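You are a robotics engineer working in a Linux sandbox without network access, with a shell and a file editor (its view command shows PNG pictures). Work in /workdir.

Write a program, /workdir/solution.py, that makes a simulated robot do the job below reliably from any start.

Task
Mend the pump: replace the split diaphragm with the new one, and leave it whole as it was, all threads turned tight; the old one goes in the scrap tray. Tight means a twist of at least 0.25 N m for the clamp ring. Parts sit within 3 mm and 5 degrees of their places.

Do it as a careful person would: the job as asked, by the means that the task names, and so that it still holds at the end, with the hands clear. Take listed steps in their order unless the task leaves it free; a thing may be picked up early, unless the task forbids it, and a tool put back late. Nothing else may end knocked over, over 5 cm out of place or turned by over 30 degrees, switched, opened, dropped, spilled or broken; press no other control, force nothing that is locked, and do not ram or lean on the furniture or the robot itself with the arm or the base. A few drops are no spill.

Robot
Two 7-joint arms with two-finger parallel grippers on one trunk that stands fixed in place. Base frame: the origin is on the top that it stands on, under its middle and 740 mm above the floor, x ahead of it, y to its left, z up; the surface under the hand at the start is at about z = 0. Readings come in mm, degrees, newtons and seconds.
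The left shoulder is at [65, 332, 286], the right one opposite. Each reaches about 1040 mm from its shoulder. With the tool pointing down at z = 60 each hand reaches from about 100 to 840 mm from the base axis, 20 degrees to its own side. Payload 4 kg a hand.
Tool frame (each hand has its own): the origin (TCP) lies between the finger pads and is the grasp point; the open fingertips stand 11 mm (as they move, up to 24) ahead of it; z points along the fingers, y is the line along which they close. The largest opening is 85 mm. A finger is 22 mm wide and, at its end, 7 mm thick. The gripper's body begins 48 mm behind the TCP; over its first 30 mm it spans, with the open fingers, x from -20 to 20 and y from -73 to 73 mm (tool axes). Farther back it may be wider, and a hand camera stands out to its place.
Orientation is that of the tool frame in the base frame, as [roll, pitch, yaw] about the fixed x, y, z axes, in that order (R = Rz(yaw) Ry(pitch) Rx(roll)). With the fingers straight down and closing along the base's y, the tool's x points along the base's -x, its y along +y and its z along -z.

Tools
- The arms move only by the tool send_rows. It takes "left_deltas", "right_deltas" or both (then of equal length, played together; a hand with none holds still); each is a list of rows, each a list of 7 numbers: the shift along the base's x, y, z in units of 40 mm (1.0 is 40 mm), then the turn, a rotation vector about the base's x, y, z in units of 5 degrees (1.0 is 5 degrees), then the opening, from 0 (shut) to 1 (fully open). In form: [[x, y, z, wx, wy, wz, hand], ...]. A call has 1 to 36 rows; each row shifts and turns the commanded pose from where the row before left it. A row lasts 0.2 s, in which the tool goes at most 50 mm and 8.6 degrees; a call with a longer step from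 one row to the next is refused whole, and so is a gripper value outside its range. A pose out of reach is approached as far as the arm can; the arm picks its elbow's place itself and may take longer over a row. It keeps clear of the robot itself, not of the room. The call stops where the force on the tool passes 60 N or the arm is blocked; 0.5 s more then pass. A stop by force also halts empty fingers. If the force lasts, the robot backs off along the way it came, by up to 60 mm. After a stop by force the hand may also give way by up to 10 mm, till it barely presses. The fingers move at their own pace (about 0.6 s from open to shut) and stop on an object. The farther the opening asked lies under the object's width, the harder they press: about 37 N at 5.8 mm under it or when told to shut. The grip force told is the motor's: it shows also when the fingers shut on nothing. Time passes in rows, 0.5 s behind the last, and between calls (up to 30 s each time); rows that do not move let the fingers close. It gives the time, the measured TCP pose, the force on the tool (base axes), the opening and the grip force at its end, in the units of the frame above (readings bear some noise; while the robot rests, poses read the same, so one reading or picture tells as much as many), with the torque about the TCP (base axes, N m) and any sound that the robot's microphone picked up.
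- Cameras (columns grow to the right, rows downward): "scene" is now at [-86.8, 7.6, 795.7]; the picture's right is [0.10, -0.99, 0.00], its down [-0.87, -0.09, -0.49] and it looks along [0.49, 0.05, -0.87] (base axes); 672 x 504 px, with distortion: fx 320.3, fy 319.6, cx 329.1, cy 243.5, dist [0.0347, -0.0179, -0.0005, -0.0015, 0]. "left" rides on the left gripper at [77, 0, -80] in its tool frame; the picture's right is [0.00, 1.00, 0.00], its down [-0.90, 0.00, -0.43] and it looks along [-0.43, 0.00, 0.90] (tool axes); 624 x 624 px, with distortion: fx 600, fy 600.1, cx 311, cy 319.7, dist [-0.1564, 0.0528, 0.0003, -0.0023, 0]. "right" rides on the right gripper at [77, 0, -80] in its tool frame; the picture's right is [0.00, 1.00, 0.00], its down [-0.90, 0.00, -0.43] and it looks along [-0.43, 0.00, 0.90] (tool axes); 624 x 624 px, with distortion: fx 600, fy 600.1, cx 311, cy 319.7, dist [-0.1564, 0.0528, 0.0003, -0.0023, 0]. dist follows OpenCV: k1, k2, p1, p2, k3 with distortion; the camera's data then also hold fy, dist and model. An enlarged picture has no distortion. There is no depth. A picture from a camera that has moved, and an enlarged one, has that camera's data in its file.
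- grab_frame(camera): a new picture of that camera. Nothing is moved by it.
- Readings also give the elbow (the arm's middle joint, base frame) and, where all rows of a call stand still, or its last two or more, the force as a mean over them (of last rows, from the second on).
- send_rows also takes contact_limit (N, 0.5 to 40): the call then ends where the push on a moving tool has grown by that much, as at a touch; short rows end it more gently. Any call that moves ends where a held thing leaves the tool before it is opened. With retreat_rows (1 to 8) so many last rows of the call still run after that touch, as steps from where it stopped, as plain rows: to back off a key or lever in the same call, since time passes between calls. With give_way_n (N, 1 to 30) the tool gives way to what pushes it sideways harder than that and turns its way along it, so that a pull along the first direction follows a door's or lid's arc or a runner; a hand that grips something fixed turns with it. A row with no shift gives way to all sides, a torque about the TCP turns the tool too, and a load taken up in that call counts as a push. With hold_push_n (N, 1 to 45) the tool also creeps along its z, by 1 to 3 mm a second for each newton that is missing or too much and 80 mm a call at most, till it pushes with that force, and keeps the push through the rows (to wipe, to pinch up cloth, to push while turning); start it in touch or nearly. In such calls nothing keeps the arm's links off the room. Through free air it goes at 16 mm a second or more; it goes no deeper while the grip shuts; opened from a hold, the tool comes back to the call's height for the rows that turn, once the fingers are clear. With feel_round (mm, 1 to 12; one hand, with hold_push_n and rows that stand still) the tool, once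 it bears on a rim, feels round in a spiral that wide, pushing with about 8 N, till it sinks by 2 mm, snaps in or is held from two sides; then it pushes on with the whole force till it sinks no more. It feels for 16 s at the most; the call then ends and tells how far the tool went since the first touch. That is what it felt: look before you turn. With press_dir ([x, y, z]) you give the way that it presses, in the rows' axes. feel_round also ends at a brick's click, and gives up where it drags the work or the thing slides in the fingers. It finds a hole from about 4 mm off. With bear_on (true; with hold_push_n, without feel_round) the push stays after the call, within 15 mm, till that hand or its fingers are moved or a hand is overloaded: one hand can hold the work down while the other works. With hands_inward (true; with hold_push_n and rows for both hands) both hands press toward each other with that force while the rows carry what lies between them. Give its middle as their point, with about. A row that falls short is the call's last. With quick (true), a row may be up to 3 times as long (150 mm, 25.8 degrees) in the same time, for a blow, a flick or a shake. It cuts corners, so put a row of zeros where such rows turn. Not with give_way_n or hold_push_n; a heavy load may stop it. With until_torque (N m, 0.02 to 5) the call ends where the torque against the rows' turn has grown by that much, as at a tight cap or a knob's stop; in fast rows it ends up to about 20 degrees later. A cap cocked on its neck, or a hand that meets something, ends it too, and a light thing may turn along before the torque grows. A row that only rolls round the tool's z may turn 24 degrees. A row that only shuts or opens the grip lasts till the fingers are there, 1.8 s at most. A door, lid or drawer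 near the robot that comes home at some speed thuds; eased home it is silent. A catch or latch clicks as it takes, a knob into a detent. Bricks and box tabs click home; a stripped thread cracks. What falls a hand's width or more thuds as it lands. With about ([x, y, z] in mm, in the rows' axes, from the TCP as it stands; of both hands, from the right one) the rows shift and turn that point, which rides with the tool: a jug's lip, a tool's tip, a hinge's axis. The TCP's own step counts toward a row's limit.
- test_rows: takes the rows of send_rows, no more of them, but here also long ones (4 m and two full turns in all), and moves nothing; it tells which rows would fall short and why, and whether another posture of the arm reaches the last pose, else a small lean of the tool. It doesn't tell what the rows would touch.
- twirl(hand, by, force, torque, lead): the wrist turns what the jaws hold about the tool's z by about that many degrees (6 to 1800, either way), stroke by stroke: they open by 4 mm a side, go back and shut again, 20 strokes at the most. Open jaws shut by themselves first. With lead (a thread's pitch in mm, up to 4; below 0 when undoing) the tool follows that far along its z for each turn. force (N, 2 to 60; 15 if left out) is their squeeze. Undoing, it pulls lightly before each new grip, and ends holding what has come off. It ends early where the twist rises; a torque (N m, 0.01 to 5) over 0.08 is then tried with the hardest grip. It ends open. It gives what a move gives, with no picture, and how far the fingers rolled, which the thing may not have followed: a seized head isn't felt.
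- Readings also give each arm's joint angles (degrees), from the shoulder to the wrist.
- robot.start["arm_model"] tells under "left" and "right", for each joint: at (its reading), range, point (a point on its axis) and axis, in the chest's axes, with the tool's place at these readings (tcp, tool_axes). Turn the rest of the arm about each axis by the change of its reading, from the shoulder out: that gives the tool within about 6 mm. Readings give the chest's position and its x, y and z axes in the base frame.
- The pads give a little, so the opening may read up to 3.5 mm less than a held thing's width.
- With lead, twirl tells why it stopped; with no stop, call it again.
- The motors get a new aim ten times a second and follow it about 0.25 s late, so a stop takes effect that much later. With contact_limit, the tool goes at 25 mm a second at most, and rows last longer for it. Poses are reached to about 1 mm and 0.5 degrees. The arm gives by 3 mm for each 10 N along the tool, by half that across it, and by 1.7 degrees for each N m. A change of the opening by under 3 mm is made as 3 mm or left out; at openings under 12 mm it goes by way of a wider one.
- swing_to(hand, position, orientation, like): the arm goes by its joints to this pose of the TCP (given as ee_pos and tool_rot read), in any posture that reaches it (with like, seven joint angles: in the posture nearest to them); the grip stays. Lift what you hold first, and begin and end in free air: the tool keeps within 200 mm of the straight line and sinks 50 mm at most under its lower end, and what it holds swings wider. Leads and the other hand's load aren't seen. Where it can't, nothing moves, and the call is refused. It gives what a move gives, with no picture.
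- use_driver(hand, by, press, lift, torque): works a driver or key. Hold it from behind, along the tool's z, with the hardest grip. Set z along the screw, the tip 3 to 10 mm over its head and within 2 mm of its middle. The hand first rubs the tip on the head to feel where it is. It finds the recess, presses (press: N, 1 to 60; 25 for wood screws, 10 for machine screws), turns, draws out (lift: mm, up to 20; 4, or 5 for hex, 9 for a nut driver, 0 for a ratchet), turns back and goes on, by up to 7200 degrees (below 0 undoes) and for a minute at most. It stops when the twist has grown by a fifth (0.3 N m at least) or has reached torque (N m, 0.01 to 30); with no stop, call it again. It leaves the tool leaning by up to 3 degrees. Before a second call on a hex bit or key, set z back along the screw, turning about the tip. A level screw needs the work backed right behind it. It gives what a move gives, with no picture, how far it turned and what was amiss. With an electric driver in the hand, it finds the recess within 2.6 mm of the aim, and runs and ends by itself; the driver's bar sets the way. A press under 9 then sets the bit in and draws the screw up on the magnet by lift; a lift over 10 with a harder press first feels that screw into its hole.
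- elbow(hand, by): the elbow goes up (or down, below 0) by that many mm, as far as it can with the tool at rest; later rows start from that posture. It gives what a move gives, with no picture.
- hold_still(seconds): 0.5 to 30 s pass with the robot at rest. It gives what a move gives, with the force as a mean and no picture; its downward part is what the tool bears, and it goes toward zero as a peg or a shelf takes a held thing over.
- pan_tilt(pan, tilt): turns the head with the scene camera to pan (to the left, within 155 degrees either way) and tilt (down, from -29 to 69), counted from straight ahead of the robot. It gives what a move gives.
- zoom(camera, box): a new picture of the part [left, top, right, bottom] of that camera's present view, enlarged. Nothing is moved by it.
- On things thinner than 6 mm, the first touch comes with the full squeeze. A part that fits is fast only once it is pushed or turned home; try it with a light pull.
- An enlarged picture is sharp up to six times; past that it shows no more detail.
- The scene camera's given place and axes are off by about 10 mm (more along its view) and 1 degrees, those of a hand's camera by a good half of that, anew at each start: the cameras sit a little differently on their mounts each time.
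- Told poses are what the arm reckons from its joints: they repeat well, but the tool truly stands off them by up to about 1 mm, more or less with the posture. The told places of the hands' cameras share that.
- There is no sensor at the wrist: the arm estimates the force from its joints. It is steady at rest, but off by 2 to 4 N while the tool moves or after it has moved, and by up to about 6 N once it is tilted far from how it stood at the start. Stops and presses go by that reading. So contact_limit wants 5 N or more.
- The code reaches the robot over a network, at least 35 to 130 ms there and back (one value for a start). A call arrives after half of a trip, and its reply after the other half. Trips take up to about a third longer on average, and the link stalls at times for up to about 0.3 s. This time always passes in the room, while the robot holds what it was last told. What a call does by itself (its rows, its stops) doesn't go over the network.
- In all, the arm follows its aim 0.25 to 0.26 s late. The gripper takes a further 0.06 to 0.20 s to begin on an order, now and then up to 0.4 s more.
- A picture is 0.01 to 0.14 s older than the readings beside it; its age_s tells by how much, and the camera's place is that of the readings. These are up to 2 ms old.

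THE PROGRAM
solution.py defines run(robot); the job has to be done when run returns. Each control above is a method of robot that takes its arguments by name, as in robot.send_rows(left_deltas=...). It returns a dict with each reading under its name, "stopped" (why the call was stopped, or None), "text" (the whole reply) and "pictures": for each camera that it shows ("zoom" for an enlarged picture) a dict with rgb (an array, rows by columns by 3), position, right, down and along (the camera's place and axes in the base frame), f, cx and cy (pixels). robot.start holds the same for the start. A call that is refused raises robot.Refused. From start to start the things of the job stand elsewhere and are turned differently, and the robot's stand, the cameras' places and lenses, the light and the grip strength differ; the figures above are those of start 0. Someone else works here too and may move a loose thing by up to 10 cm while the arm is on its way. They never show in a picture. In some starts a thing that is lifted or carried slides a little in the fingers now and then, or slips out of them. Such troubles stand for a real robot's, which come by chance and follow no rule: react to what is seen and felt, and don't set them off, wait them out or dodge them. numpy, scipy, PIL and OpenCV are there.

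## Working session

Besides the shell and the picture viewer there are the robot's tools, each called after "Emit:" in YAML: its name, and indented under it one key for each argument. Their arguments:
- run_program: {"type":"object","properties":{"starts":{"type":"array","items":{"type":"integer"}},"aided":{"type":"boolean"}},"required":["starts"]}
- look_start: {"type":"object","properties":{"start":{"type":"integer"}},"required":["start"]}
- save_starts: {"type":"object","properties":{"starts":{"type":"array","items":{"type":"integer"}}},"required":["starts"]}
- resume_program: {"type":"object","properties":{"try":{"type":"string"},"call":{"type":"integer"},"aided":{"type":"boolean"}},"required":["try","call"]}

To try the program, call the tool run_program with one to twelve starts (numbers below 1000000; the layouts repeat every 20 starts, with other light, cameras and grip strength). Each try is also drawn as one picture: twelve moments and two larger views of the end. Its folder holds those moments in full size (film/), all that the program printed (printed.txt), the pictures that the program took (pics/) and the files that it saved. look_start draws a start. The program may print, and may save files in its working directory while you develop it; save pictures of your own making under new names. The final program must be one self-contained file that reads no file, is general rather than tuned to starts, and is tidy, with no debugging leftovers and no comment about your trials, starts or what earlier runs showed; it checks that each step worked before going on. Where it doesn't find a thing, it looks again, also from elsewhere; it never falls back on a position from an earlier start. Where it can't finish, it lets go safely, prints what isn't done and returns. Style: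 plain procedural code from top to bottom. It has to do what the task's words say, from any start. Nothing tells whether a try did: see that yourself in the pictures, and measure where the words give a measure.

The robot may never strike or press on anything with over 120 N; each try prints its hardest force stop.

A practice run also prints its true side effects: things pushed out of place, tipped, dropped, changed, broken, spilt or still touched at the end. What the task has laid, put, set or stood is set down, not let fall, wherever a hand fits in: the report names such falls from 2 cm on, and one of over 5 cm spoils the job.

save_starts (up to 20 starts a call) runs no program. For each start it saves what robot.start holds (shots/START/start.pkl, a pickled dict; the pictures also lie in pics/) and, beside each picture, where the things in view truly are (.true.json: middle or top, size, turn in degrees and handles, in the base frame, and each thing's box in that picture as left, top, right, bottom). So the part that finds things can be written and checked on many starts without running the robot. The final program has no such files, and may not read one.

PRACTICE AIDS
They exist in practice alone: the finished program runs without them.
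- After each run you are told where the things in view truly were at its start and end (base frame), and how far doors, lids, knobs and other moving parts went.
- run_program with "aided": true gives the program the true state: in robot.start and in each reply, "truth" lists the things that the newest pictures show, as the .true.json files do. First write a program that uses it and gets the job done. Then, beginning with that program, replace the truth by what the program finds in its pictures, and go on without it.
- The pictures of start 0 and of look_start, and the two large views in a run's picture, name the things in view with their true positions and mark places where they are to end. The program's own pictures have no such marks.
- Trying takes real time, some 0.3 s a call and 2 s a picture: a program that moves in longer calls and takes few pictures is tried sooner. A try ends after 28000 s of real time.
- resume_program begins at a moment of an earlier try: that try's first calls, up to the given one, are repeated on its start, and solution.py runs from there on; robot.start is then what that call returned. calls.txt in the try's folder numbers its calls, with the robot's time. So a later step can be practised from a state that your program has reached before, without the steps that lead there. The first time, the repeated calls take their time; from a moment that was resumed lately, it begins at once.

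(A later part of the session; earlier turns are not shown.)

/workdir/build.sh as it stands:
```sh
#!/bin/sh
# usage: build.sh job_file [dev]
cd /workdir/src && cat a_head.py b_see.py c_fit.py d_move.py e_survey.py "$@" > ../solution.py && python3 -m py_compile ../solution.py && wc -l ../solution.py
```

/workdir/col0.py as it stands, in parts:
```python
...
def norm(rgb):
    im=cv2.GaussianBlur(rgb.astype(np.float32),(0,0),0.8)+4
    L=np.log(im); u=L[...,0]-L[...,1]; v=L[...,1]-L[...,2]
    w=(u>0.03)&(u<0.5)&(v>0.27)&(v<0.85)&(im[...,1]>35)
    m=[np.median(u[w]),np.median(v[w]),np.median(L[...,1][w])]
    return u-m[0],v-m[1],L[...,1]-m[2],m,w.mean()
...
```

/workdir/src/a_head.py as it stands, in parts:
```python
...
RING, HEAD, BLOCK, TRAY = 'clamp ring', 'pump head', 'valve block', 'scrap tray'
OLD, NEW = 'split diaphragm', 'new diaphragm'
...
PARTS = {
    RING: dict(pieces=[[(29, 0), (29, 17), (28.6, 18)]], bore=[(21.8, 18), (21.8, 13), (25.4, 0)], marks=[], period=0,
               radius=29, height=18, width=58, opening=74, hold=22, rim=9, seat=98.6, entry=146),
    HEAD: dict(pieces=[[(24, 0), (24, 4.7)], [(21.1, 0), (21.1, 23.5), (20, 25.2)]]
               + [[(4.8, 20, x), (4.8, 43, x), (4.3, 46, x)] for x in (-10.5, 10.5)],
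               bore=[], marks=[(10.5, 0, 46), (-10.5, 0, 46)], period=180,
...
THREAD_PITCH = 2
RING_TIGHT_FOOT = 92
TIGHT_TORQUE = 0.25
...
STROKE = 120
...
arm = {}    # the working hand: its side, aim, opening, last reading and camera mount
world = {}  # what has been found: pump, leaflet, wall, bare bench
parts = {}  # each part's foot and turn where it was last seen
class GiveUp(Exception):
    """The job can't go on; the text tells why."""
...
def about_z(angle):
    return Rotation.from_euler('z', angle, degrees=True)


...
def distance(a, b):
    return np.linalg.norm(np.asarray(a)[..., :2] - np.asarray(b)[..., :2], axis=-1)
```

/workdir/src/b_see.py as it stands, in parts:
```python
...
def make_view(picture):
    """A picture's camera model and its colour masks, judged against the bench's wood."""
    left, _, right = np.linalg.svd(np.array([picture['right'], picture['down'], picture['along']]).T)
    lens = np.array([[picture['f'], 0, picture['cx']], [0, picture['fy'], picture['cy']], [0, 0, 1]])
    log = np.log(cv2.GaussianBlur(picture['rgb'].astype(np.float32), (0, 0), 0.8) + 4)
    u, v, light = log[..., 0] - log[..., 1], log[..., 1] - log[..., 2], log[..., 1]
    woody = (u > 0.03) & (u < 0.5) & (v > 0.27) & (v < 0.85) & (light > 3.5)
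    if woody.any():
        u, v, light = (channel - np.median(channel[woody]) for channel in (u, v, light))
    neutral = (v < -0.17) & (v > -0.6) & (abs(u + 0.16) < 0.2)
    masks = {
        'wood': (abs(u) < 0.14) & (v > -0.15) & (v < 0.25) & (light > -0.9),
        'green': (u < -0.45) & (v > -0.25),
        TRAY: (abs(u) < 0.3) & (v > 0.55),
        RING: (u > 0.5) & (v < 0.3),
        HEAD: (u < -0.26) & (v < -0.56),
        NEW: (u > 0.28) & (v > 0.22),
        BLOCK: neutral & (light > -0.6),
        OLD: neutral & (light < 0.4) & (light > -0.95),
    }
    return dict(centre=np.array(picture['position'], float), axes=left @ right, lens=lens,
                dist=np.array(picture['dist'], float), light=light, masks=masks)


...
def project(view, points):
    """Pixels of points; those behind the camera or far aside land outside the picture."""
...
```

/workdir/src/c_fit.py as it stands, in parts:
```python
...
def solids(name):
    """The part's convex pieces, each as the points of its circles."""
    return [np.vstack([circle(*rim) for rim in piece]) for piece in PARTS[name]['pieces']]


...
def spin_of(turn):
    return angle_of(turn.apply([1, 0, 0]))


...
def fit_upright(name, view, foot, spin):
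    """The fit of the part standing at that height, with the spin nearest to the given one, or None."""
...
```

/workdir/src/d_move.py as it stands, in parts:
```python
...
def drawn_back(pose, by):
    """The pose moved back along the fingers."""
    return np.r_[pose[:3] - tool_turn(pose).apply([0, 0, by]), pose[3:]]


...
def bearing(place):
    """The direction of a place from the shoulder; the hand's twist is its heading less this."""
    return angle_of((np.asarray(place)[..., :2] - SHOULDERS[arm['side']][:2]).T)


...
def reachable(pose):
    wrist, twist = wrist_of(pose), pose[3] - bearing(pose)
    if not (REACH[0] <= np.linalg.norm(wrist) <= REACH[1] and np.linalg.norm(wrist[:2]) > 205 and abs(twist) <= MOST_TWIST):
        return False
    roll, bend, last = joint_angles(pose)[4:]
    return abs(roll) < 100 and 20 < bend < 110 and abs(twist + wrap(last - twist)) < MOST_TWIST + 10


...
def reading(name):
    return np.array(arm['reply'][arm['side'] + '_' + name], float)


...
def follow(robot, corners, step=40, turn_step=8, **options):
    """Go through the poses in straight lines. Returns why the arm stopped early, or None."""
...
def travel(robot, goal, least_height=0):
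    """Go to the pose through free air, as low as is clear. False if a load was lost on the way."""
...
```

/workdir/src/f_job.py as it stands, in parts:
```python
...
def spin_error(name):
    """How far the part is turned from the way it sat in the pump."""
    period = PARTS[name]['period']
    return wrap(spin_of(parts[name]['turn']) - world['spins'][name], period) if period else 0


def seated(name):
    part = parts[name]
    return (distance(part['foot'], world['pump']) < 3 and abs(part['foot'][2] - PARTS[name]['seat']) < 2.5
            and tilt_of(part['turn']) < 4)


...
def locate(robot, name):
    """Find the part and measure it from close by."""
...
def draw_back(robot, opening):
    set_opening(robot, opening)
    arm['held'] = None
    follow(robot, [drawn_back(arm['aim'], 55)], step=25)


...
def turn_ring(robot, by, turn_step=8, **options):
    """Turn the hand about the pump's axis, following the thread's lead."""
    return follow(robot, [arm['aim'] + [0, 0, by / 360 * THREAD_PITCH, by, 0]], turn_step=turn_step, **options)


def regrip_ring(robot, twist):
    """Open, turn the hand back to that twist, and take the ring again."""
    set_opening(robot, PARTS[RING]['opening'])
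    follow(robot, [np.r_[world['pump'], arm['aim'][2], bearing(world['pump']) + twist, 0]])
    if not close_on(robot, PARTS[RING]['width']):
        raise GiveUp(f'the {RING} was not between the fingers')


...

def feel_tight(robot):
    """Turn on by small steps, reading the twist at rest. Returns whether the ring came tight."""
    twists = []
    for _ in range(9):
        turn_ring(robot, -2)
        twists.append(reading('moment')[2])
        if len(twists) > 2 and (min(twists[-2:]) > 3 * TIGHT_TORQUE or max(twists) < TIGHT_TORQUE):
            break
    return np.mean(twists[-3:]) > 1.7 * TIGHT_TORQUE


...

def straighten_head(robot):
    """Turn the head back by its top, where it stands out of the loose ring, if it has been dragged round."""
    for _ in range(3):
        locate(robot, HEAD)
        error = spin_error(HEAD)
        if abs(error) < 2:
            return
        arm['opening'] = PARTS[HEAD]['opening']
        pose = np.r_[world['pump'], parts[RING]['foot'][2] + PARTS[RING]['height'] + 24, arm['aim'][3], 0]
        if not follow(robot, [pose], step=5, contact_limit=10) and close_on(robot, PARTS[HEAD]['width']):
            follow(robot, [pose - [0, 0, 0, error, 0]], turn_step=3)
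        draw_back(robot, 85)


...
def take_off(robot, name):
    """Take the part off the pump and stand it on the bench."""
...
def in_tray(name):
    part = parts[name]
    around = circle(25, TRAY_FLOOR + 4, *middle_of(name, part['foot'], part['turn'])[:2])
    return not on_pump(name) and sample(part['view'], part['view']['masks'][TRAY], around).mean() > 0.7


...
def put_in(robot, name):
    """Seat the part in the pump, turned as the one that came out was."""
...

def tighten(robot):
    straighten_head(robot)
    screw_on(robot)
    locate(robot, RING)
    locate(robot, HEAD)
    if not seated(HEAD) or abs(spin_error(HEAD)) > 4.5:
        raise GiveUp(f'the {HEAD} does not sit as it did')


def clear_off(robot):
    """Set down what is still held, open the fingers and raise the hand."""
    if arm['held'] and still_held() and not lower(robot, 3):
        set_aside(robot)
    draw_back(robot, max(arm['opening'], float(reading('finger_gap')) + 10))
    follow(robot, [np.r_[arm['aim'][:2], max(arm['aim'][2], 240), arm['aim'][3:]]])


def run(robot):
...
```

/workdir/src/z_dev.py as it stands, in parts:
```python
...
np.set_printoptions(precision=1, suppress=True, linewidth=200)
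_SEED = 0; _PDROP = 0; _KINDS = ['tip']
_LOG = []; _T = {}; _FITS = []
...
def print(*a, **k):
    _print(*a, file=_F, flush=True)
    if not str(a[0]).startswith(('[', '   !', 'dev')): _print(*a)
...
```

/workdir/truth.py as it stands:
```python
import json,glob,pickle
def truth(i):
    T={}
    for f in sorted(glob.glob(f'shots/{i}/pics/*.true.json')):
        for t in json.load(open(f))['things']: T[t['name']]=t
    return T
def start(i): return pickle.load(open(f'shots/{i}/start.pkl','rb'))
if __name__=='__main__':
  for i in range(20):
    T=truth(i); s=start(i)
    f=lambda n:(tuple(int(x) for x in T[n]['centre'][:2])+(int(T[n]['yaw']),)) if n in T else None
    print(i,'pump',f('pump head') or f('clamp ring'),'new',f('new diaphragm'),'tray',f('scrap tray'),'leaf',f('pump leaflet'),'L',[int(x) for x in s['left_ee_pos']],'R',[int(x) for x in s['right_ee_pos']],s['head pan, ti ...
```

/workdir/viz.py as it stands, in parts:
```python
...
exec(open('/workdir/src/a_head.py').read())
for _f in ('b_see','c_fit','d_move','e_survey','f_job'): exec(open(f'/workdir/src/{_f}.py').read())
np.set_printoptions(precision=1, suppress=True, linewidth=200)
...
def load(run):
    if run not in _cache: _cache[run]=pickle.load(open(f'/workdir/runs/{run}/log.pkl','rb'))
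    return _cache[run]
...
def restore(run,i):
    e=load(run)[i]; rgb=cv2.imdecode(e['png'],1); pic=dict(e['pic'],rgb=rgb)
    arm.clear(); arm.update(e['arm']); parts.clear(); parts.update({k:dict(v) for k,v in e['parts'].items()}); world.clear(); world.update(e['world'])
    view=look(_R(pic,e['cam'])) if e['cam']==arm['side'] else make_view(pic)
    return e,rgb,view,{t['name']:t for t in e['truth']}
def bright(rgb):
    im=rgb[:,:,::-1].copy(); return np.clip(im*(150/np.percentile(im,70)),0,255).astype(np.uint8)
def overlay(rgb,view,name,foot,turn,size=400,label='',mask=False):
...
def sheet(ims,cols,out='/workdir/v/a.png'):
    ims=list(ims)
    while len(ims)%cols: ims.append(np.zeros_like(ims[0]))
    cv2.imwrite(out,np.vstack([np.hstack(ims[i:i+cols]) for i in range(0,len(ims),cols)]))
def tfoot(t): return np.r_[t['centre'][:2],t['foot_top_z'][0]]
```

```bash
cd /workdir; grep -A14 'grasp split' runs/016_start22/dev.txt | head -12 | cut -c1-190; echo;  grep -n 'locate split' runs/016_start27/dev.txt | cut -c1-150|head -3; echo; sed -n 1,200p runs/016_start30/dev.txt | sed -n 8,30p | cut -c1-170; echo; grep -c turn_ring runs/016_start37/dev.txt; grep turn_ring runs/016_start37/dev.txt | cut -c1-120 | awk 'NR<14 || NR%20==0'
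```

```text
[87|13] grasp split diaphragm True aim [ 332.3 -233.6  120.    15.1    0. ] gap 9.9 40.4
[90|14] locate scrap tray [163.  -21.4   0. ] tilt 0 fit 0.75 m0.0 | err [-0.  -0.4  0. ] spin 0.2 T tilt 0 z 0.0 yaw -45.0
[92|14] lower split diaphragm True foot [-160.5  221.1    3.5] F [ 0.7 -0.8  0.3] at [0.3 0.4]
[94|14] set_down True pose [171.9 -12.7  36.2  26.6   0.2] j [ 58.8  25.4 -14.9 123.9  11.9  32.  -56. ] model [ 71.4  32.7   0.  126.8   0.4  20.7 -44.4]
[97|15] locate split diaphragm [171.3 -13.3   4. ] tilt 0 fit 1.00 m0.0 | err [-0.7 -1.3 -0. ] spin 0.0 T tilt 0 z 4.0 yaw -34.0
[100|15] grasp split diaphragm True aim [171.3 -13.3  36.   41.5   0. ] gap 9.6 40.6
[103|16] locate scrap tray [163.4 -20.8   0. ] tilt 0 fit 0.79 m0.0 | err [0.4 0.2 0. ] spin 0.2 T tilt 0 z 0.0 yaw -45.0
[105|16] lower split diaphragm True foot [-160.2  221.1    4.2] F [ 0.6 -0.4  1. ] at [ 0.1 -0.1]
[107|16] set_down True pose [171.9 -12.4  36.4  71.5  -0.2] j [ 51.4  26.7 -25.2 123.8  20.7  33.2 -20. ] model [ 71.5  32.6   0.  127.1   0.   20.1   0. ]
[110|17] locate split diaphragm [171.8 -12.4   4. ] tilt 0 fit 1.00 m0.0 | err [-0.2 -0.4 -0. ] spin 0.0 T tilt 0 z 4.0 yaw -4.0
[113|17] grasp split diaphragm True aim [171.8 -12.4  36.   41.6   0. ] gap 9.6 40.8
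[116|18] locate scrap tray [163.1 -20.7   0. ] tilt 0 fit 0.81 m0.0 | err [0.1 0.3 0. ] spin 0.1 T tilt 0 z 0.0 yaw -45.0

25:[86|13] locate split diaphragm [ 438.2 -268.5   88. ] tilt 0 fit -1.00 m-1.0 | err [0.2 0.5 0. ] spin 0.0 T tilt 0 z 88.0 yaw -45.0
30:[99|15] locate split diaphragm [269.8 -57.4   4. ] tilt 0 fit 1.00 m0.0 | err [-0.2 -0.4 -0. ] spin 0.0 T tilt 0 z 4.0 yaw -7.0
35:[112|17] locate split diaphragm [269.3 -56.5   4. ] tilt 0 fit 1.00 m0.0 | err [-0.7 -0.5 -0. ] spin 0.0 T tilt 0 z 4.0 yaw -7.0

[29|7] turn_ring 240  aim [116.7  65.9] M 0.0 F [-0.5  3.4  2.3] j7 -95.6
[35|7] turn_ring 240  aim [118.   65.9] M -0.1 F [1.4 2.8 0.4] j7 -96.7
[41|7] turn_ring 240  aim [119.3  65.9] M -0.04 F [-0.2  4.4  1.8] j7 -97.8
[47|7] turn_ring 240  aim [120.6  65.9] M -0.07 F [1.  3.6 0. ] j7 -99.1
[51|7] lower clamp ring True foot [-129.8 -119.    -2.3] F [0.1 1.7 3.4] at [0.  0.1]
[53|7] set_down True pose [139.9 -70.1  22.1  40.6  -0.2] j [  93.    33.2   20.1  112.7  -17.9   37.1 -102. ] model [-79.6  39.3   0.  113.6   0.4  27.1 120.5]
[56|8] locate clamp ring [138.3 -70.1   0. ] tilt 0 fit 0.99 m0.0 | err [-0.7 -1.1  0. ] spin 0.0 T tilt 0 z 0.0 yaw 7.0
[64|12] look_from_all_sides pump head True fits [(0.72, 1.0, 1), (0.72, 1.0, 1), (0.33, 0.2, 109), (0.39, 0.2, 110), (0.5, 0.2, 158), (0.5, 0.2, 158)]
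[64|12] locate pump head [269.7  47.6  99.8] tilt 1 fit 0.72 m1.0 | err [-0.2 -1.2 -0.2] spin 0.0 T tilt 0 z 100.0 yaw -91.0
[68|12] grasp pump head True aim [269.7  47.6 128.8 -76.    0. ] gap 42.2 31.7
   ! 70 send_rows ['heard: thud']
   !stop 70 stopped in row 10 (left hand): the held thing left the tool; the commanded pose is now the measured one
[70|12] set_down False pose [ 330.  -120.1   28.8  -74.6    0.4] j [55.4 37.7 -5.9 82.6  4.1 60.3 12.7] model [-59.7  47.8   0.   89.2   0.1  43.3 -14.8]
[81|17] look_from_all_sides pump head True fits [(0.26, 0.0, 18), (0.34, 0.0, 83), (0.87, 0.0, 98), (0.87, 0.0, 98), (0.87, 0.0, 98), (0.21, 0.0, 171)]
[81|17] locate pump head [433.2 -97.3  24.1] tilt 98 fit 0.87 m0.0 | err [-0.4 -0.8 -0.2] spin -0.6 T tilt 99 z -14.0 yaw -153.0
[83|18] locate valve block [269.6  48.7  92. ] tilt 0 fit 0.97 m1.0 | err [-0.4 -0.3 -0.5] spin -0.0 T tilt 0 z 92.0 yaw -89.0
[86|18] grasp valve block True aim [269.6  48.7 125.5 -59.    0. ] gap 34.8 31.2
[89|18] lower valve block True foot [  60.7 -179.4    0.4] F [ 1.  -0.2  1.8] at [ 0.4 -0.2]
[91|18] set_down True pose [ 330.2 -130.3   34.1  -60.2   -0.2] j [59.3 42.7  0.  85.9 -0.2 50.9  1.4] model [-60.2  47.9   0.   87.8  -0.   44.2  -0. ]
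[94|19] locate valve block [ 330.1 -130.7    0. ] tilt 0 fit 0.90 m1.0 | err [ 0.1 -0.7 -0.5] spin -0.2 T tilt 0 z 0.0 yaw -90.0
[96|20] locate split diaphragm [269.7  49.1  88. ] tilt 0 fit -1.00 m-1.0 | err [-0.3 -0.9  0. ] spin 0.0 T tilt 0 z 88.0 yaw -90.0
[99|20] grasp split diaphragm True aim [269.7  49.1 120.  -59.9   0. ] gap 10.0 31.5
[102|21] locate scrap tray [299.4 318.8  -0. ] tilt 0 fit 0.75 m0.0 | err [-0.6 -1.2 -0. ] spin 0.2 T tilt 0 z 0.0 yaw -90.0

240
[25|7] turn_ring 233  aim [115.3  52.9] M -0.11 F [ 2.2 -5.9 -0.4] j7 -94.1
[31|7] turn_ring 240  aim [116.6  52.9] M -0.27 F [ 2.7 -1.7 -0.2] j7 -94.7
[37|7] turn_ring 240  aim [117.9  52.9] M -0.13 F [ 2.  -2.8  1.7] j7 -95.1
[43|7] turn_ring 240  aim [119.2  52.9] M -0.19 F [ 2.6 -1.9 -1. ] j7 -95.8
[49|7] turn_ring 240  aim [120.5  52.9] M -0.12 F [ 2.2 -2.3 -1.1] j7 -95.9
[174|28] turn_ring -240  aim [ 119.3 -187.1] M 0.0 F [3.8 0.8 2.7] j7 99.9
[178|28] turn_ring -240  aim [ 118.  -187.1] M -0.09 F [ 3.6 -2.5 -0.2] j7 99.2
[182|28] turn_ring -240  aim [ 116.7 -187.1] M -0.16 F [ 3.2 -1.3  0.7] j7 99.6
[186|28] turn_ring -240  aim [ 115.4 -187.1] M 0.04 F [ 2.6 -0.8  3.7] j7 99.3
[190|28] turn_ring -62  aim [115.1  -9.1] M -0.1 F [ 0.3 -0.8  1.9] j7 -49.2
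[191|28] turn_ring -178 stopped in row 21 aim [114.8 -65.8] M -0.48 F [ 1.3 -0.8  0.7] j7 -2.2
[192|28] turn_ring -2  aim [114.8 -67.8] M 0.22 F [ 0.  -1.2  0.9] j7 -1.9
[193|28] turn_ring -2  aim [114.8 -69.8] M 0.37 F [-0.2 -2.5  0. ] j7 0.0
[200|28] turn_ring -2  aim [114.8 -83.8] M 0.27 F [-0.7  2.1  0.2] j7 11.8
[223|28] turn_ring -2  aim [114.3  31.7] M 0.1 F [-0.1 -0.3  1. ] j7 -85.3
[243|28] turn_ring -2  aim [114.3 -15.1] M 0.02 F [-0.4 -0.1  1.9] j7 -46.3
[263|28] turn_ring -2  aim [114.3 -59.5] M 0.19 F [ 0.3 -2.1  0.9] j7 -9.7
[283|28] turn_ring -2  aim [ 114.1 -128.2] M -0.04 F [-1.6  1.8  2.7] j7 46.9
[303|28] turn_ring -2  aim [ 114.1 -172.1] M 0.18 F [-2.3  3.2  0.5] j7 83.3
[326|28] turn_ring -2  aim [114.1  30.7] M 0.16 F [ 0.6 -0.6 -0.8] j7 -86.2
[346|28] turn_ring -2  aim [114.1 -14.8] M 0.03 F [-0.1 -2.5 -0.5] j7 -48.0
[366|28] turn_ring -2  aim [114.1 -60. ] M 0.14 F [-0.3 -1.  -0.1] j7 -10.5
[386|28] turn_ring -2  aim [ 114.1 -105. ] M 0.11 F [-0.8 -0.4  1.3] j7 27.1
[406|28] turn_ring -2  aim [ 114.1 -150.6] M 0.07 F [-1.7  1.8  1.3] j7 64.7
[426|28] turn_ring -2  aim [ 115.1 -195.7] M 0.54 F [-11.9   8.8   4.1] j7 101.8
```

```bash
cd /workdir; grep -E 'grasp clamp' runs/016_start*/dev.txt | awk '{print $1,$NF}' | sed 's/runs.016_//; s/.dev.txt:.*\]//' | tr '\n' ' '; echo; grep turn_ring runs/016_start37/dev.txt | awk 'NR>10' | sed -E 's/.*turn_ring (-?[0-9]+) (stop)?.* M (-?[0-9.]+) F.*/\1\2:\3/; s/^-2://' | tr '\n' ' '; echo;  for s in 23 25 29 33 34 35 36 38; do echo -n "$s: "; grep turn_ring runs/016_start$s/dev.txt | awk 'NR>10' | sed -E 's/.*turn_ring (-?[0-9]+) (stop)?.* M (-?[0-9.]+) F.*/\1\2:\3/; s/^-2://' | tr '\n' ' '; echo; done
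cat > t6.py <<'EOF'
from viz import *
ims=[]
for run,i,n in (('016_start22',15,TRAY),('016_start27',15,TRAY),('016_start30',9,HEAD),('016_start30',24,NEW)):
    e,rgb,view,T=restore(run,i)
    im=bright(rgb); m=np.repeat(view['masks'][n][...,None],3,2).astype(np.uint8)*255
    ims.append(np.vstack([cv2.resize(x,(320,320),interpolation=cv2.INTER_AREA) for x in (im,m)]))
sheet(ims,4)
EOF
python3 t6.py
```

```text
start22 39.7 start23 32.5 start23 32.2 start25 39.4 start25 38.8 start27 32.1 start29 24.8 start29 24.6 start30 31.3 start33 35.0 start33 34.8 start34 20.2 start34 22.6 start35 21.3 start35 22.0 start36 22.3 start36 22.4 start37 21.0 start37 21.1 start38 32.4 start38 32.3 
-178stop:-0.48 0.22 0.37 0.35 0.22 0.19 0.04 -0.01 -0.12 0.27 -103stop:-0.08 0.6 0.54 0.43 0.38 0.37 0.29 0.2 0.16 -0.04 -240stop:-0.2 0.56 0.49 0.47 0.43 0.28 0.2 0.18 0.21 0.1 -219stop:-0.2 0.5 0.52 0.5 0.49 0.38 0.41 0.26 0.27 0.17 -195stop:-0.33 0.44 0.49 0.34 0.3 0.23 0.23 0.23 0.17 0.02 -172stop:-0.48 0.55 0.42 0.39 0.38 0.36 0.32 0.12 0.25 0.11 -150stop:-0.28 0.51 0.44 0.48 0.48 0.41 0.41 0.28 0.35 0.19 -128stop:-0.12 0.6 0.51 0.45 0.57 0.5 0.35 0.43 0.35 0.31 -106stop:-0.16 0.7 0.61 0.49 0.47 0.47 0.38 0.31 0.28 -0.04 -59stop:-0.16 0.53 0.41 0.41 0.45 0.46 0.39 0.24 0.34 0.08 -38stop:-0.36 0.55 0.53 0.51 0.43 0.35 0.36 0.29 0.21 0.18 -15stop:-0.18 0.47 0.42 0.41 0.33 0.29 0.31 0.18 0.19 0.0 -240stop:-0.28 0.48 0.48 0.48 0.46 0.37 0.32 0.29 0.23 0.16 -218stop:-0.13 0.63 0.6 0.56 0.48 0.44 0.42 0.4 0.28 0.16 -195stop:0.08 0.66 0.56 0.44 0.36 0.3 0.3 0.16 0.14 0.03 -172stop:-0.3 0.47 0.52 0.41 0.36 0.39 0.33 0.28 0.23 0.12 -150stop:-0.19 0.43 0.51 0.43 0.38 0.39 0.35 0.17 0.26 0.14 -127stop:-0.32 0.49 0.47 0.34 0.4 0.25 0.31 0.21 0.17 0.05 -104stop:-0.24 0.49 0.44 0.42 0.37 0.32 0.28 0.28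 0.27 0.11 -82stop:-0.35 0.56 0.47 0.42 0.24 0.28 0.31 0.22 0.19 0.12 -59stop:-0.17 0.64 0.49 0.46 0.25 0.36 0.3 0.17 0.11 0.07 -36stop:-0.38 0.54 0.41 0.44 0.4 0.45 0.27 0.22 0.22 0.05 -14stop:-0.19 0.41 0.48 0.42 0.42 0.42 0.28 0.22 0.55 0.54 
23: -178stop:-0.2 0.14 0.53 0.81 0.77 
25: -178stop:-0.16 0.24 -0.11 0.42 0.48 0.3 0.01 -0.04 0.6 0.02 -102stop:-0.76 -0.39 0.32 1.25 0.8 
29: -178stop:-0.03 0.54 0.74 0.62 0.56 0.54 0.55 0.53 0.35 0.3 -107stop:0.16 0.66 0.69 0.7 0.63 0.53 0.46 0.39 0.36 0.35 -88:0.26 0.24 0.07 0.16 -240stop:0.07 0.84 0.69 0.43 0.61 0.6 0.59 0.52 0.48 0.36 
33: 0.22 0.18 0.17 0.21 0.23 0.23 -240:0.15 -240:0.13 -62:0.12 -178stop:0.01 0.49 0.48 0.38 -0.01 0.61 0.8 0.25 0.91 1.36 
34: -178stop:0.1 0.18 0.65 0.74 0.85 0.65 0.33 0.53 0.38 0.5 
35: -178stop:-0.11 0.36 0.56 0.83 0.71 0.49 0.56 0.56 0.51 0.45 
36: -178stop:0.18 0.49 0.22 0.73 0.98 0.79 
38: -178stop:0.24 0.3 0.63 0.76 0.85 
```

View /workdir/v/a.png

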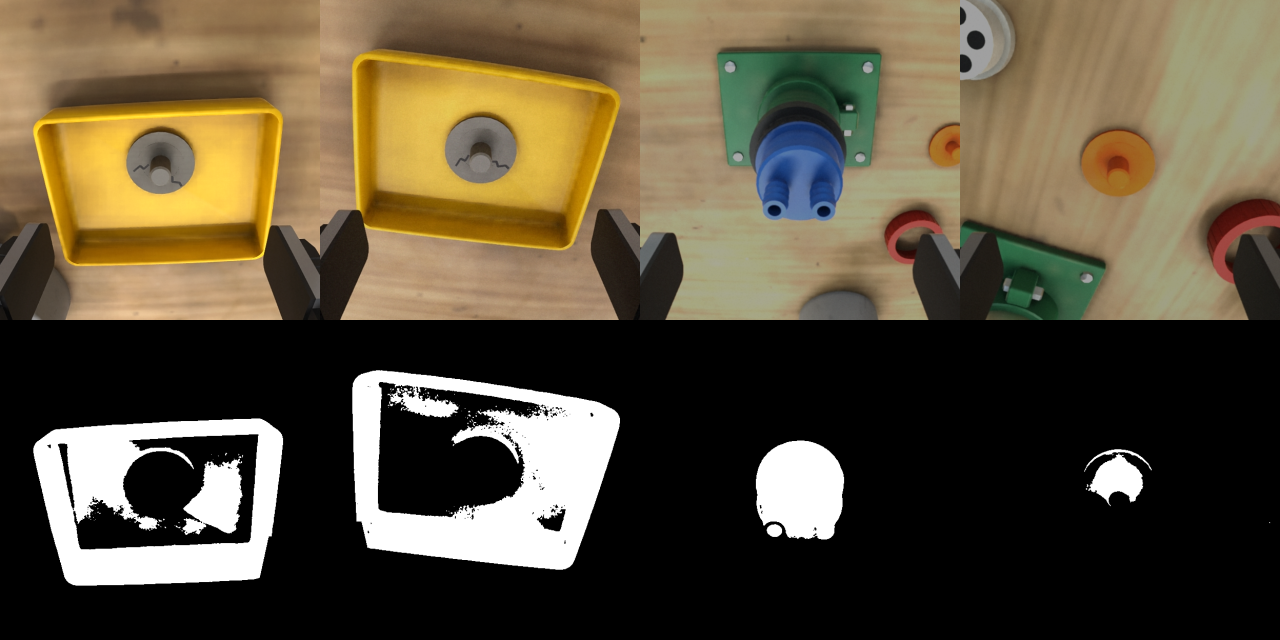

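```bash
cd /workdir; cat > t7.py <<'EOF'
from viz import *
import glob,collections
np.set_printoptions(precision=2)
def uvl(rgb):
    log = np.log(cv2.GaussianBlur(rgb.astype(np.float32), (0, 0), 0.8) + 4)
    u, v, light = log[..., 0] - log[..., 1], log[..., 1] - log[..., 2], log[..., 1]
    woody = (u > 0.03) & (u < 0.5) & (v > 0.27) & (v < 0.85) & (light > 3.5)
    w=[np.median(c[woody]) for c in (u,v,light)]
    return u-w[0],v-w[1],light-w[2],w,woody.mean()
def sil(view,name,foot,turn):
    m=np.zeros((624,624),np.uint8)
    for s in solids(name): cv2.fillConvexPoly(m,cv2.convexHull(project(view,turn.apply(s)+foot).astype(np.int32)),1)
    return m>0
if __name__=='__main__':
 for name in (NEW,TRAY):
  print(name)
  for d in sorted(glob.glob('runs/016*')):
    run=d.split('/')[1]; A=[];W=[]
    for i,e in enumerate(load(run)):
        if i<7 or e['cam']=='scene': continue
        T={t['name']:t for t in e['truth']}
        if name not in T or 'centre' not in T[name] or T[name]['tilt']>3: continue
        t=T[name]; foot=tfoot(t)
        if distance(foot,e['arm']['aim'])>60 or 50<foot[2]: continue
        e,rgb,view,T=restore(run,i)
        m=ndimage.binary_erosion(sil(view,name,foot,about_z(t['yaw'])),iterations=9)&~ndimage.binary_dilation(view['fingers'],iterations=8)
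        u,v,l,w,fr=uvl(rgb)
        if name==TRAY: m&=v>0
        A.append(np.c_[u[m],v[m],l[m],rgb[m]]); W.append(np.r_[w,fr])
    if A:
        A=np.vstack(A); print(' ',run[-2:],len(W),'u',np.percentile(A[:,0],[2,50,98]),'v',np.percentile(A[:,1],[2,50,98]),'l',np.percentile(A[:,2],[2,50,98]),np.median(A[:,3:],0),'wood',np.mean(W,0))
    _c=load.__globals__['_cache']; _c.clear()
EOF
python3 t7.py
```

```text
new diaphragm
  23 1 u [0.46 0.53 0.84] v [0.57 0.77 0.88] l [-1.16 -0.35 -0.21] [239. 114.  36.] wood [0.19 0.31 5.12 0.73]
  25 2 u [0.5  0.57 0.89] v [0.6  0.76 0.9 ] l [-1.18 -0.34 -0.19] [193.  88.  28.] wood [0.19 0.31 4.87 0.48]
  29 2 u [0.48 0.54 0.89] v [0.58 0.77 0.88] l [-1.27 -0.4  -0.21] [218. 101.  31.] wood [0.2  0.33 5.05 0.8 ]
  30 18 u [0.19 0.33 0.8 ] v [0.53 0.72 0.81] l [-1.04 -0.25 -0.13] [255. 153.  52.] wood [0.17 0.3  5.31 0.56]
  33 2 u [0.55 0.6  0.89] v [0.57 0.72 0.86] l [-1.25 -0.4  -0.27] [196.  88.  29.] wood [0.18 0.32 4.93 0.74]
  34 2 u [0.56 0.61 0.88] v [0.56 0.74 0.87] l [-1.22 -0.4  -0.25] [174.  73.  21.] wood [0.23 0.39 4.75 0.8 ]
  35 3 u [0.48 0.57 0.89] v [0.56 0.73 0.87] l [-1.19 -0.36 -0.18] [220. 100.  34.] wood [0.19 0.31 5.01 0.55]
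  36 2 u [0.49 0.54 0.89] v [0.6  0.79 0.9 ] l [-1.18 -0.33 -0.23] [208.  95.  28.] wood [0.22 0.34 4.94 0.83]
  37 1 u [0.44 0.5  0.86] v [0.55 0.74 0.86] l [-1.08 -0.19 -0.06] [225. 113.  35.] wood [0.18 0.35 4.96 0.56]
  38 2 u [0.54 0.6  0.87] v [0.56 0.74 0.85] l [-1.17 -0.41 -0.24] [193.  84.  26.] wood [0.21 0.34 4.9  0.69]
scrap tray
  22 15 u [-0.03  0.03  0.25] v [0.4  0.68 2.84] l [-0.62  0.32  0.54] [197. 154.  56.] wood [0.22 0.33 4.76 0.51]
  23 2 u [-0.2   0.04  0.2 ] v [0.82 1.36 3.07] l [-0.53  0.16  0.4 ] [253. 197.  33.] wood [0.2  0.32 5.15 0.56]
  25 2 u [-0.03  0.04  0.23] v [0.5  0.73 2.71] l [-0.64  0.28  0.51] [205. 160.  55.] wood [0.2  0.32 4.84 0.5 ]
  27 15 u [-0.09 -0.    0.22] v [0.38 0.63 2.84] l [-0.53  0.32  0.53] [202. 161.  60.] wood [0.22 0.33 4.79 0.3 ]
  29 2 u [-0.05  0.07  0.22] v [0.76 1.4  2.95] l [-0.55  0.22  0.49] [221. 166.  27.] wood [0.21 0.35 4.92 0.54]
  30 3 u [-0.17 -0.07  0.22] v [0.58 1.01 3.02] l [-0.52  0.24  0.38] [254. 230.  61.] wood [0.17 0.3  5.23 0.37]
  33 3 u [-0.    0.05  0.23] v [0.48 0.75 2.79] l [-0.64  0.25  0.47] [200. 155.  55.] wood [0.19 0.33 4.83 0.57]
  34 2 u [0.01 0.07 0.19] v [0.81 1.38 2.65] l [-0.43  0.17  0.44] [188. 134.  22.] wood [0.24 0.39 4.77 0.59]
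  35 2 u [-0.02  0.05  0.24] v [0.54 0.91 2.68] l [-0.62  0.19  0.43] [217. 165.  50.] wood [0.2  0.31 4.94 0.53]
  36 2 u [-0.01  0.05  0.24] v [0.54 0.87 2.93] l [-0.53  0.25  0.45] [221. 166.  48.] wood [0.22 0.36 4.89 0.56]
  37 2 u [-0.03  0.05  0.2 ] v [0.67 0.99 2.88] l [-0.55  0.24  0.49] [216. 172.  45.] wood [0.17 0.33 4.93 0.59]
  38 3 u [-0.05  0.05  0.21] v [0.55 0.82 2.67] l [-0.52  0.29  0.52] [213. 160.  51.] wood [0.22 0.35 4.82 0.59]
```

Emit:
save_starts:
  starts: [100,101,102,103,104,105,106,107,108,109,110,111,112,113,114,115,116,117,118,119]

```text
shots/100: start.pkl, pics/000_scene.true.json, pics/000_right.true.json, pics/000_left.true.json
shots/101: start.pkl, pics/000_scene.true.json, pics/000_right.true.json, pics/000_left.true.json
shots/102: start.pkl, pics/000_scene.true.json, pics/000_right.true.json, pics/000_left.true.json
shots/103: start.pkl, pics/000_scene.true.json, pics/000_right.true.json, pics/000_left.true.json
shots/104: start.pkl, pics/000_scene.true.json, pics/000_right.true.json, pics/000_left.true.json
shots/105: start.pkl, pics/000_scene.true.json, pics/000_right.true.json, pics/000_left.true.json
shots/106: start.pkl, pics/000_scene.true.json, pics/000_right.true.json, pics/000_left.true.json
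shots/107: start.pkl, pics/000_scene.true.json, pics/000_right.true.json, pics/000_left.true.json
shots/108: start.pkl, pics/000_scene.true.json, pics/000_right.true.json, pics/000_left.true.json
shots/109: start.pkl, pics/000_scene.true.json, pics/000_right.true.json, pics/000_left.true.json
shots/110: start.pkl, pics/000_scene.true.json, pics/000_right.true.json, pics/000_left.true.json
shots/111: start.pkl, pics/000_scene.true.json, pics/000_right.true.json, pics/000_left.true.json
shots/112: start.pkl, pics/000_scene.true.json, pics/000_right.true.json, pics/000_left.true.json
shots/113: start.pkl, pics/000_scene.true.json, pics/000_right.true.json, pics/000_left.true.json
shots/114: start.pkl, pics/000_scene.true.json, pics/000_right.true.json, pics/000_left.true.json
shots/115: start.pkl, pics/000_scene.true.json, pics/000_right.true.json, pics/000_left.true.json
shots/116: start.pkl, pics/000_scene.true.json, pics/000_right.true.json, pics/000_left.true.json
shots/117: start.pkl, pics/000_scene.true.json, pics/000_right.true.json, pics/000_left.true.json
shots/118: start.pkl, pics/000_scene.true.json, pics/000_right.true.json, pics/000_left.true.json
shots/119: start.pkl, pics/000_scene.true.json, pics/000_right.true.json, pics/000_left.true.json
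```

Emit:
save_starts:
  starts: [120,121,122,123,124,125,126,127,128,129,130,131,132,133,134,135,136,137,138,139]

```text
shots/120: start.pkl, pics/000_scene.true.json, pics/000_right.true.json, pics/000_left.true.json
shots/121: start.pkl, pics/000_scene.true.json, pics/000_right.true.json, pics/000_left.true.json
shots/122: start.pkl, pics/000_scene.true.json, pics/000_right.true.json, pics/000_left.true.json
shots/123: start.pkl, pics/000_scene.true.json, pics/000_right.true.json, pics/000_left.true.json
shots/124: start.pkl, pics/000_scene.true.json, pics/000_right.true.json, pics/000_left.true.json
shots/125: start.pkl, pics/000_scene.true.json, pics/000_right.true.json, pics/000_left.true.json
shots/126: start.pkl, pics/000_scene.true.json, pics/000_right.true.json, pics/000_left.true.json
shots/127: start.pkl, pics/000_scene.true.json, pics/000_right.true.json, pics/000_left.true.json
shots/128: start.pkl, pics/000_scene.true.json, pics/000_right.true.json, pics/000_left.true.json
shots/129: start.pkl, pics/000_scene.true.json, pics/000_right.true.json, pics/000_left.true.json
shots/130: start.pkl, pics/000_scene.true.json, pics/000_right.true.json, pics/000_left.true.json
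shots/131: start.pkl, pics/000_scene.true.json, pics/000_right.true.json, pics/000_left.true.json
shots/132: start.pkl, pics/000_scene.true.json, pics/000_right.true.json, pics/000_left.true.json
shots/133: start.pkl, pics/000_scene.true.json, pics/000_right.true.json, pics/000_left.true.json
shots/134: start.pkl, pics/000_scene.true.json, pics/000_right.true.json, pics/000_left.true.json
shots/135: start.pkl, pics/000_scene.true.json, pics/000_right.true.json, pics/000_left.true.json
shots/136: start.pkl, pics/000_scene.true.json, pics/000_right.true.json, pics/000_left.true.json
shots/137: start.pkl, pics/000_scene.true.json, pics/000_right.true.json, pics/000_left.true.json
shots/138: start.pkl, pics/000_scene.true.json, pics/000_right.true.json, pics/000_left.true.json
shots/139: start.pkl, pics/000_scene.true.json, pics/000_right.true.json, pics/000_left.true.json
```

```bash
cd /workdir; cat > t10.py <<'EOF'
from t7 import *
from truth import start
rows=[]
for i in list(range(20))+list(range(100,140)):
    s=start(i)
    for c in ('left','right','scene'):
        rgb=s['pictures'][c]['rgb']
        u,v,l,w,fr=uvl(rgb)
        rows.append((i,c,*w,fr,(rgb[...,0]>=253).mean(),(rgb[...,1]>=253).mean()))
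for c in ('left','right','scene'):
    A=np.array([r[2:] for r in rows if r[1]==c]); print(c); print(np.percentile(A,[0,5,50,95,100],axis=0))
for r in sorted(rows,key=lambda r:-r[6])[:8]: print(r[:2],np.array(r[2:]))
for r in sorted(rows,key=lambda r:r[4])[:4]: print(r[:2],np.array(r[2:]))
e,rgb,view,T=restore('016_start30',24); print((rgb[...,0]>=253).mean(), uvl(rgb)[3:])
ims=[cv2.resize(start(r[0])['pictures'][r[1]]['rgb'][:,:,::-1],(300,300),interpolation=cv2.INTER_AREA) for r in sorted(rows,key=lambda r:-r[6])[:6]+sorted(rows,key=lambda r:r[4])[:2]]
sheet(ims,4)
EOF
python3 t10.py
```

```text
left
[[0.13 0.3  4.41 0.   0.   0.  ]
 [0.17 0.32 4.61 0.03 0.   0.  ]
 [0.22 0.38 4.8  0.26 0.   0.  ]
 [0.27 0.44 4.96 0.57 0.22 0.11]
 [0.37 0.45 5.13 0.67 0.28 0.15]]
right
[[0.14 0.29 4.54 0.28 0.   0.  ]
 [0.16 0.31 4.75 0.3  0.   0.  ]
 [0.21 0.37 4.96 0.6  0.   0.  ]
 [0.26 0.43 5.15 0.85 0.06 0.03]
 [0.31 0.46 5.24 0.86 0.2  0.08]]
scene
[[0.15 0.3  4.62 0.13 0.   0.  ]
 [0.17 0.31 4.7  0.21 0.   0.  ]
 [0.21 0.38 4.9  0.3  0.01 0.01]
 [0.28 0.43 5.09 0.41 0.07 0.05]
 [0.31 0.48 5.13 0.46 0.11 0.1 ]]
(102, 'left') [0.22 0.37 5.07 0.19 0.28 0.15]
(105, 'left') [0.25 0.39 4.88 0.11 0.25 0.02]
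(101, 'left') [0.25 0.41 4.6  0.14 0.24 0.02]
(117, 'left') [0.25 0.38 4.86 0.15 0.22 0.  ]
(100, 'right') [0.25 0.38 4.98 0.3  0.2  0.08]
(15, 'left') [0.28 0.44 4.41 0.25 0.19 0.15]
(116, 'left') [0.23 0.4  4.91 0.28 0.19 0.  ]
(3, 'left') [0.25 0.39 4.95 0.42 0.19 0.15]
(15, 'left') [0.28 0.44 4.41 0.25 0.19 0.15]
(111, 'left') [0.23 0.4  4.48 0.08 0.02 0.  ]
(3, 'right') [0.25 0.41 4.54 0.5  0.   0.  ]
(101, 'left') [0.25 0.41 4.6  0.14 0.24 0.02]
0.4288939225838264 ([np.float32(0.16621447), np.float32(0.30126715), np.float32(5.3309646)], np.float64(0.4476829594017094))
```

```bash
cd /workdir; cat > ed.py <<'EOF'
def sub(path, old, new):
    s=open(path).read()
    assert s.count(old)==1, (path, old[:60], s.count(old))
    open(path,'w').write(s.replace(old,new))
def between(path, a, b, new):
    s=open(path).read()
    i=s.index(a); j=s.index(b,i)
    open(path,'w').write(s[:i]+new+s[j:])
A,B,C,D,E,F,Z=[f'/workdir/src/{n}.py' for n in ('a_head','b_see','c_fit','d_move','e_survey','f_job','z_dev')]
EOF
python3 - <<'EOF'
from ed import *
between(B,"    woody = ","    return dict(centre",'''    glaring = log[..., 0] > np.log(250)
    woody = (u > 0.03) & (u < 0.5) & (v > 0.24) & (v < 0.85) & (light > 3.5)
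    if (woody & ~glaring).any():
        u, v = (channel - np.median(channel[woody & ~glaring]) for channel in (u, v))
        light = light - np.median(light[woody])
    u[glaring] = np.maximum(u[glaring], 0)
    neutral = (v < -0.17) & (v > -0.5) & (abs(u + 0.16) < 0.2)
    masks = {
        'wood': (abs(u) < 0.14) & (v > -0.15) & (v < 0.25) & (light > -0.9),
        'green': (u < -0.45) & (v > -0.25),
        TRAY: (abs(u) < 0.3) & (v > np.where(light > 0.15, 0.25, 0.55)),
        RING: (u > 0.5) & (v < 0.3),
        HEAD: (u < -0.23) & (v < -0.5),
        NEW: (u > np.where(glaring, 0.1, 0.28)) & (v > 0.22),
        BLOCK: neutral & (light > -0.6),
        OLD: neutral & (light < 0.4) & (light > -0.95),
    }
''')
sub(D,"20 < bend < 110","min(20, abs(pose[4])) < bend < 110")
between(F,"def feel_tight(","def straighten_head(",'''def feel_tight(robot, bias):
    """Turn on by small steps, reading the twist at rest. Returns whether the ring came tight.

    A weak grip slips over the ring's facets before the twist gets high; then its peaks count.
    """
    twists = []
    while len(twists) < 24:
        turn_ring(robot, -2)
        twists.append(reading('moment')[2] - bias)
        if len(twists) > 2 and min(twists[-2:]) > 2.8 * TIGHT_TORQUE:
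            return True
        if len(twists) > 3 and max(twists) < TIGHT_TORQUE:
            return False
    return np.convolve(twists, np.ones(3) / 3, 'valid').max() > 1.5 * TIGHT_TORQUE


def screw_on(robot):
    """Run the ring down its thread and tighten it. Returns whether it came tight at the thread's end."""
    hold = PARTS[RING]['hold']
    arm['opening'] = PARTS[RING]['opening']
    start = np.r_[world['pump'], parts[RING]['foot'][2] + hold, bearing(world['pump']) + STROKE, 0]
    travel(robot, np.r_[start[:2], max(arm['aim'][2], 180), start[3:]])
    if follow(robot, [start], step=5, contact_limit=10):
        raise GiveUp(f'the fingers did not get round the {RING}')
    regrip_ring(robot, STROKE)
    end = bearing(world['pump']) - STROKE
    idle_twists = [0]
    for _ in range(30):
        if arm['aim'][3] < end + 2:
            regrip_ring(robot, STROKE)
        to_go = (arm['aim'][2] - hold - RING_TIGHT_FOOT) / THREAD_PITCH * 360
        if to_go > 200:
            stopped = turn_ring(robot, -min(arm['aim'][3] - end, to_go - 190), until_torque=0.4)
        else:
            stopped = turn_ring(robot, end - arm['aim'][3], turn_step=3, until_torque=0.3)
        if not stopped and reading('moment')[2] < TIGHT_TORQUE:
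            idle_twists.append(reading('moment')[2])
            continue
        if arm['aim'][3] < end + 50:
            regrip_ring(robot, STROKE)
        tight = feel_tight(robot, np.median(idle_twists))
        if tight or to_go < -720:
            break
    else:
        tight = False
    parts[RING]['foot'][2] = max(arm['aim'][2] - hold, RING_TIGHT_FOOT) if to_go > 400 else RING_TIGHT_FOOT
    draw_back(robot, 85)
    return tight and to_go < 400


''')
between(F,"def tighten(","def clear_off(",'''def tighten(robot):
    """Screw the ring down; if it or the head does not end as it should, set both on afresh."""
    for attempt in range(3):
        if attempt:
            take_off(robot, RING)
            put_in(robot, HEAD)
            put_in(robot, RING)
        straighten_head(robot)
        tight = screw_on(robot)
        locate(robot, RING)
        locate(robot, HEAD)
        if tight and seated(HEAD) and abs(spin_error(HEAD)) < 4:
            return
    raise GiveUp(f'the {RING} did not come tight with the {HEAD} in its place')


''')
sub(Z,"_PDROP = 0;","_PDROP = 0.5;")
EOF
./build.sh f_job.py z_dev.py
cat > t5.py <<'EOF'
from viz import *
import glob,time,collections
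R=collections.defaultdict(list)
for d in sorted(glob.glob(sys.argv[1])):
    run=d.split('/')[1]; seen=collections.Counter()
    for i,e in enumerate(load(run)):
        if e['stack'][-4:-2]!=['look_closely','look_from'] and e['stack'][-3:-1]!=['look_closely','look_from'] and 'look_closely' not in e['stack'][-3:]: continue
        if 'look_from_all_sides' in e['stack']: continue
        e,rgb,view,T=restore(run,i)
        names=[n for n in parts if np.linalg.norm(drawn_back(np.r_[parts[n]['foot']+[0,0,PARTS[n].get('hold',85)],arm['aim'][3:]],55)[:3]-arm['aim'][:3])<(3 if n!=TRAY else 70) and n in T and 'centre' in T[n] and T[n]['tilt']<5 and np.linalg.norm(tfoot(T[n])-parts[n]['foot'])<15]
        for n in names:
            P=parts[n]['foot'][2]>50; seen[n,P]+=1
            if seen[n,P]>3 or (n==OLD and P): continue
            f=fit_upright(n,view,parts[n]['foot'],spin_of(parts[n]['turn']))
            R[n,P].append((round(float(f['outline']),2),round(float(f['marks']),1),run[-2:],i) if f else (0,0,run[-2:],i))
            if f and n==OLD: parts[n]=dict(f,view=view); R['in tray',0].append((in_tray(n),0,run[-2:],i))
    load.__globals__['_cache'].clear()
for k,v in R.items(): print(k,len(v),sorted(v)[:4],sorted(v,key=lambda x:x[1])[:2] if k[0] in (HEAD,BLOCK) else '')
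EOF
python3 t5.py 'runs/016*'
```

```text
1511 ../solution.py
('clamp ring', np.True_) 30 [(0.68, 0.0, '34', 28), (0.71, 0.0, '35', 29), (0.82, 0.0, '38', 29), (0.83, 0.0, '25', 28)] 
('clamp ring', np.False_) 21 [(0.99, 0.0, '29', 8), (0.99, 0.0, '29', 26), (0.99, 0.0, '30', 8), (0.99, 0.0, '35', 27)] 
('pump head', np.True_) 30 [(0.59, 1.0, '34', 29), (0.59, 1.0, '35', 30), (0.59, 1.0, '38', 30), (0.6, 1.0, '25', 29)] [(1.0, 1.0, '22', 9), (1.0, 1.0, '23', 9)]
('pump head', np.False_) 20 [(0.99, 1.0, '38', 10), (1.0, 1.0, '22', 10), (1.0, 1.0, '23', 10), (1.0, 1.0, '23', 22)] [(1.0, 1.0, '22', 10), (1.0, 1.0, '23', 10)]
('valve block', np.True_) 21 [(0.99, 1.0, '35', 23), (0.99, 1.0, '38', 23), (1.0, 1.0, '22', 11), (1.0, 1.0, '23', 11)] [(1.0, 1.0, '22', 11), (1.0, 1.0, '23', 11)]
('valve block', np.False_) 21 [(0.76, 1.0, '25', 12), (0.76, 1.0, '27', 12), (0.76, 1.0, '29', 12), (0.79, 1.0, '29', 20)] [(0.81, 1.0, '22', 12), (0.95, 1.0, '23', 12)]
('scrap tray', np.False_) 25 [(0.72, 0.0, '22', 14), (0.74, 0.0, '30', 21), (0.77, 0.0, '25', 14), (0.77, 0.0, '33', 15)] 
('split diaphragm', np.False_) 16 [(0.73, 0.0, '35', 15), (0.74, 0.0, '23', 15), (0.89, 0.0, '29', 15), (0.91, 0.0, '30', 22)] 
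('in tray', 0) 16 [(np.True_, 0, '22', 15), (np.True_, 0, '22', 17), (np.True_, 0, '22', 19), (np.True_, 0, '23', 15)] 
('new diaphragm', np.False_) 15 [(1.0, 0.0, '23', 16), (1.0, 0.0, '25', 16), (1.0, 0.0, '25', 17), (1.0, 0.0, '29', 17)] 
('new diaphragm', np.True_) 18 [(0, 0, '23', 27), (0, 0, '25', 28), (0, 0, '29', 28), (0, 0, '33', 29)] 
```

```bash
cd /workdir; cat > t11.py <<'EOF'
from viz import *
ims=[]
for a in sys.argv[1:]:
    run,i,n=a.split(':'); n=globals()[n]
    e,rgb,view,T=restore(run,int(i))
    f=fit_upright(n,view,parts[n]['foot'],spin_of(parts[n]['turn']))
    ims.append(overlay(rgb,view,n,f['foot'],f['turn'],size=330,label=a+' %.2f'%f['outline']))
sheet(ims,4)
EOF
python3 t11.py 016_start35:15:OLD 016_start23:15:OLD 016_start34:28:RING 016_start25:12:BLOCK
```

```text
(no output)
```

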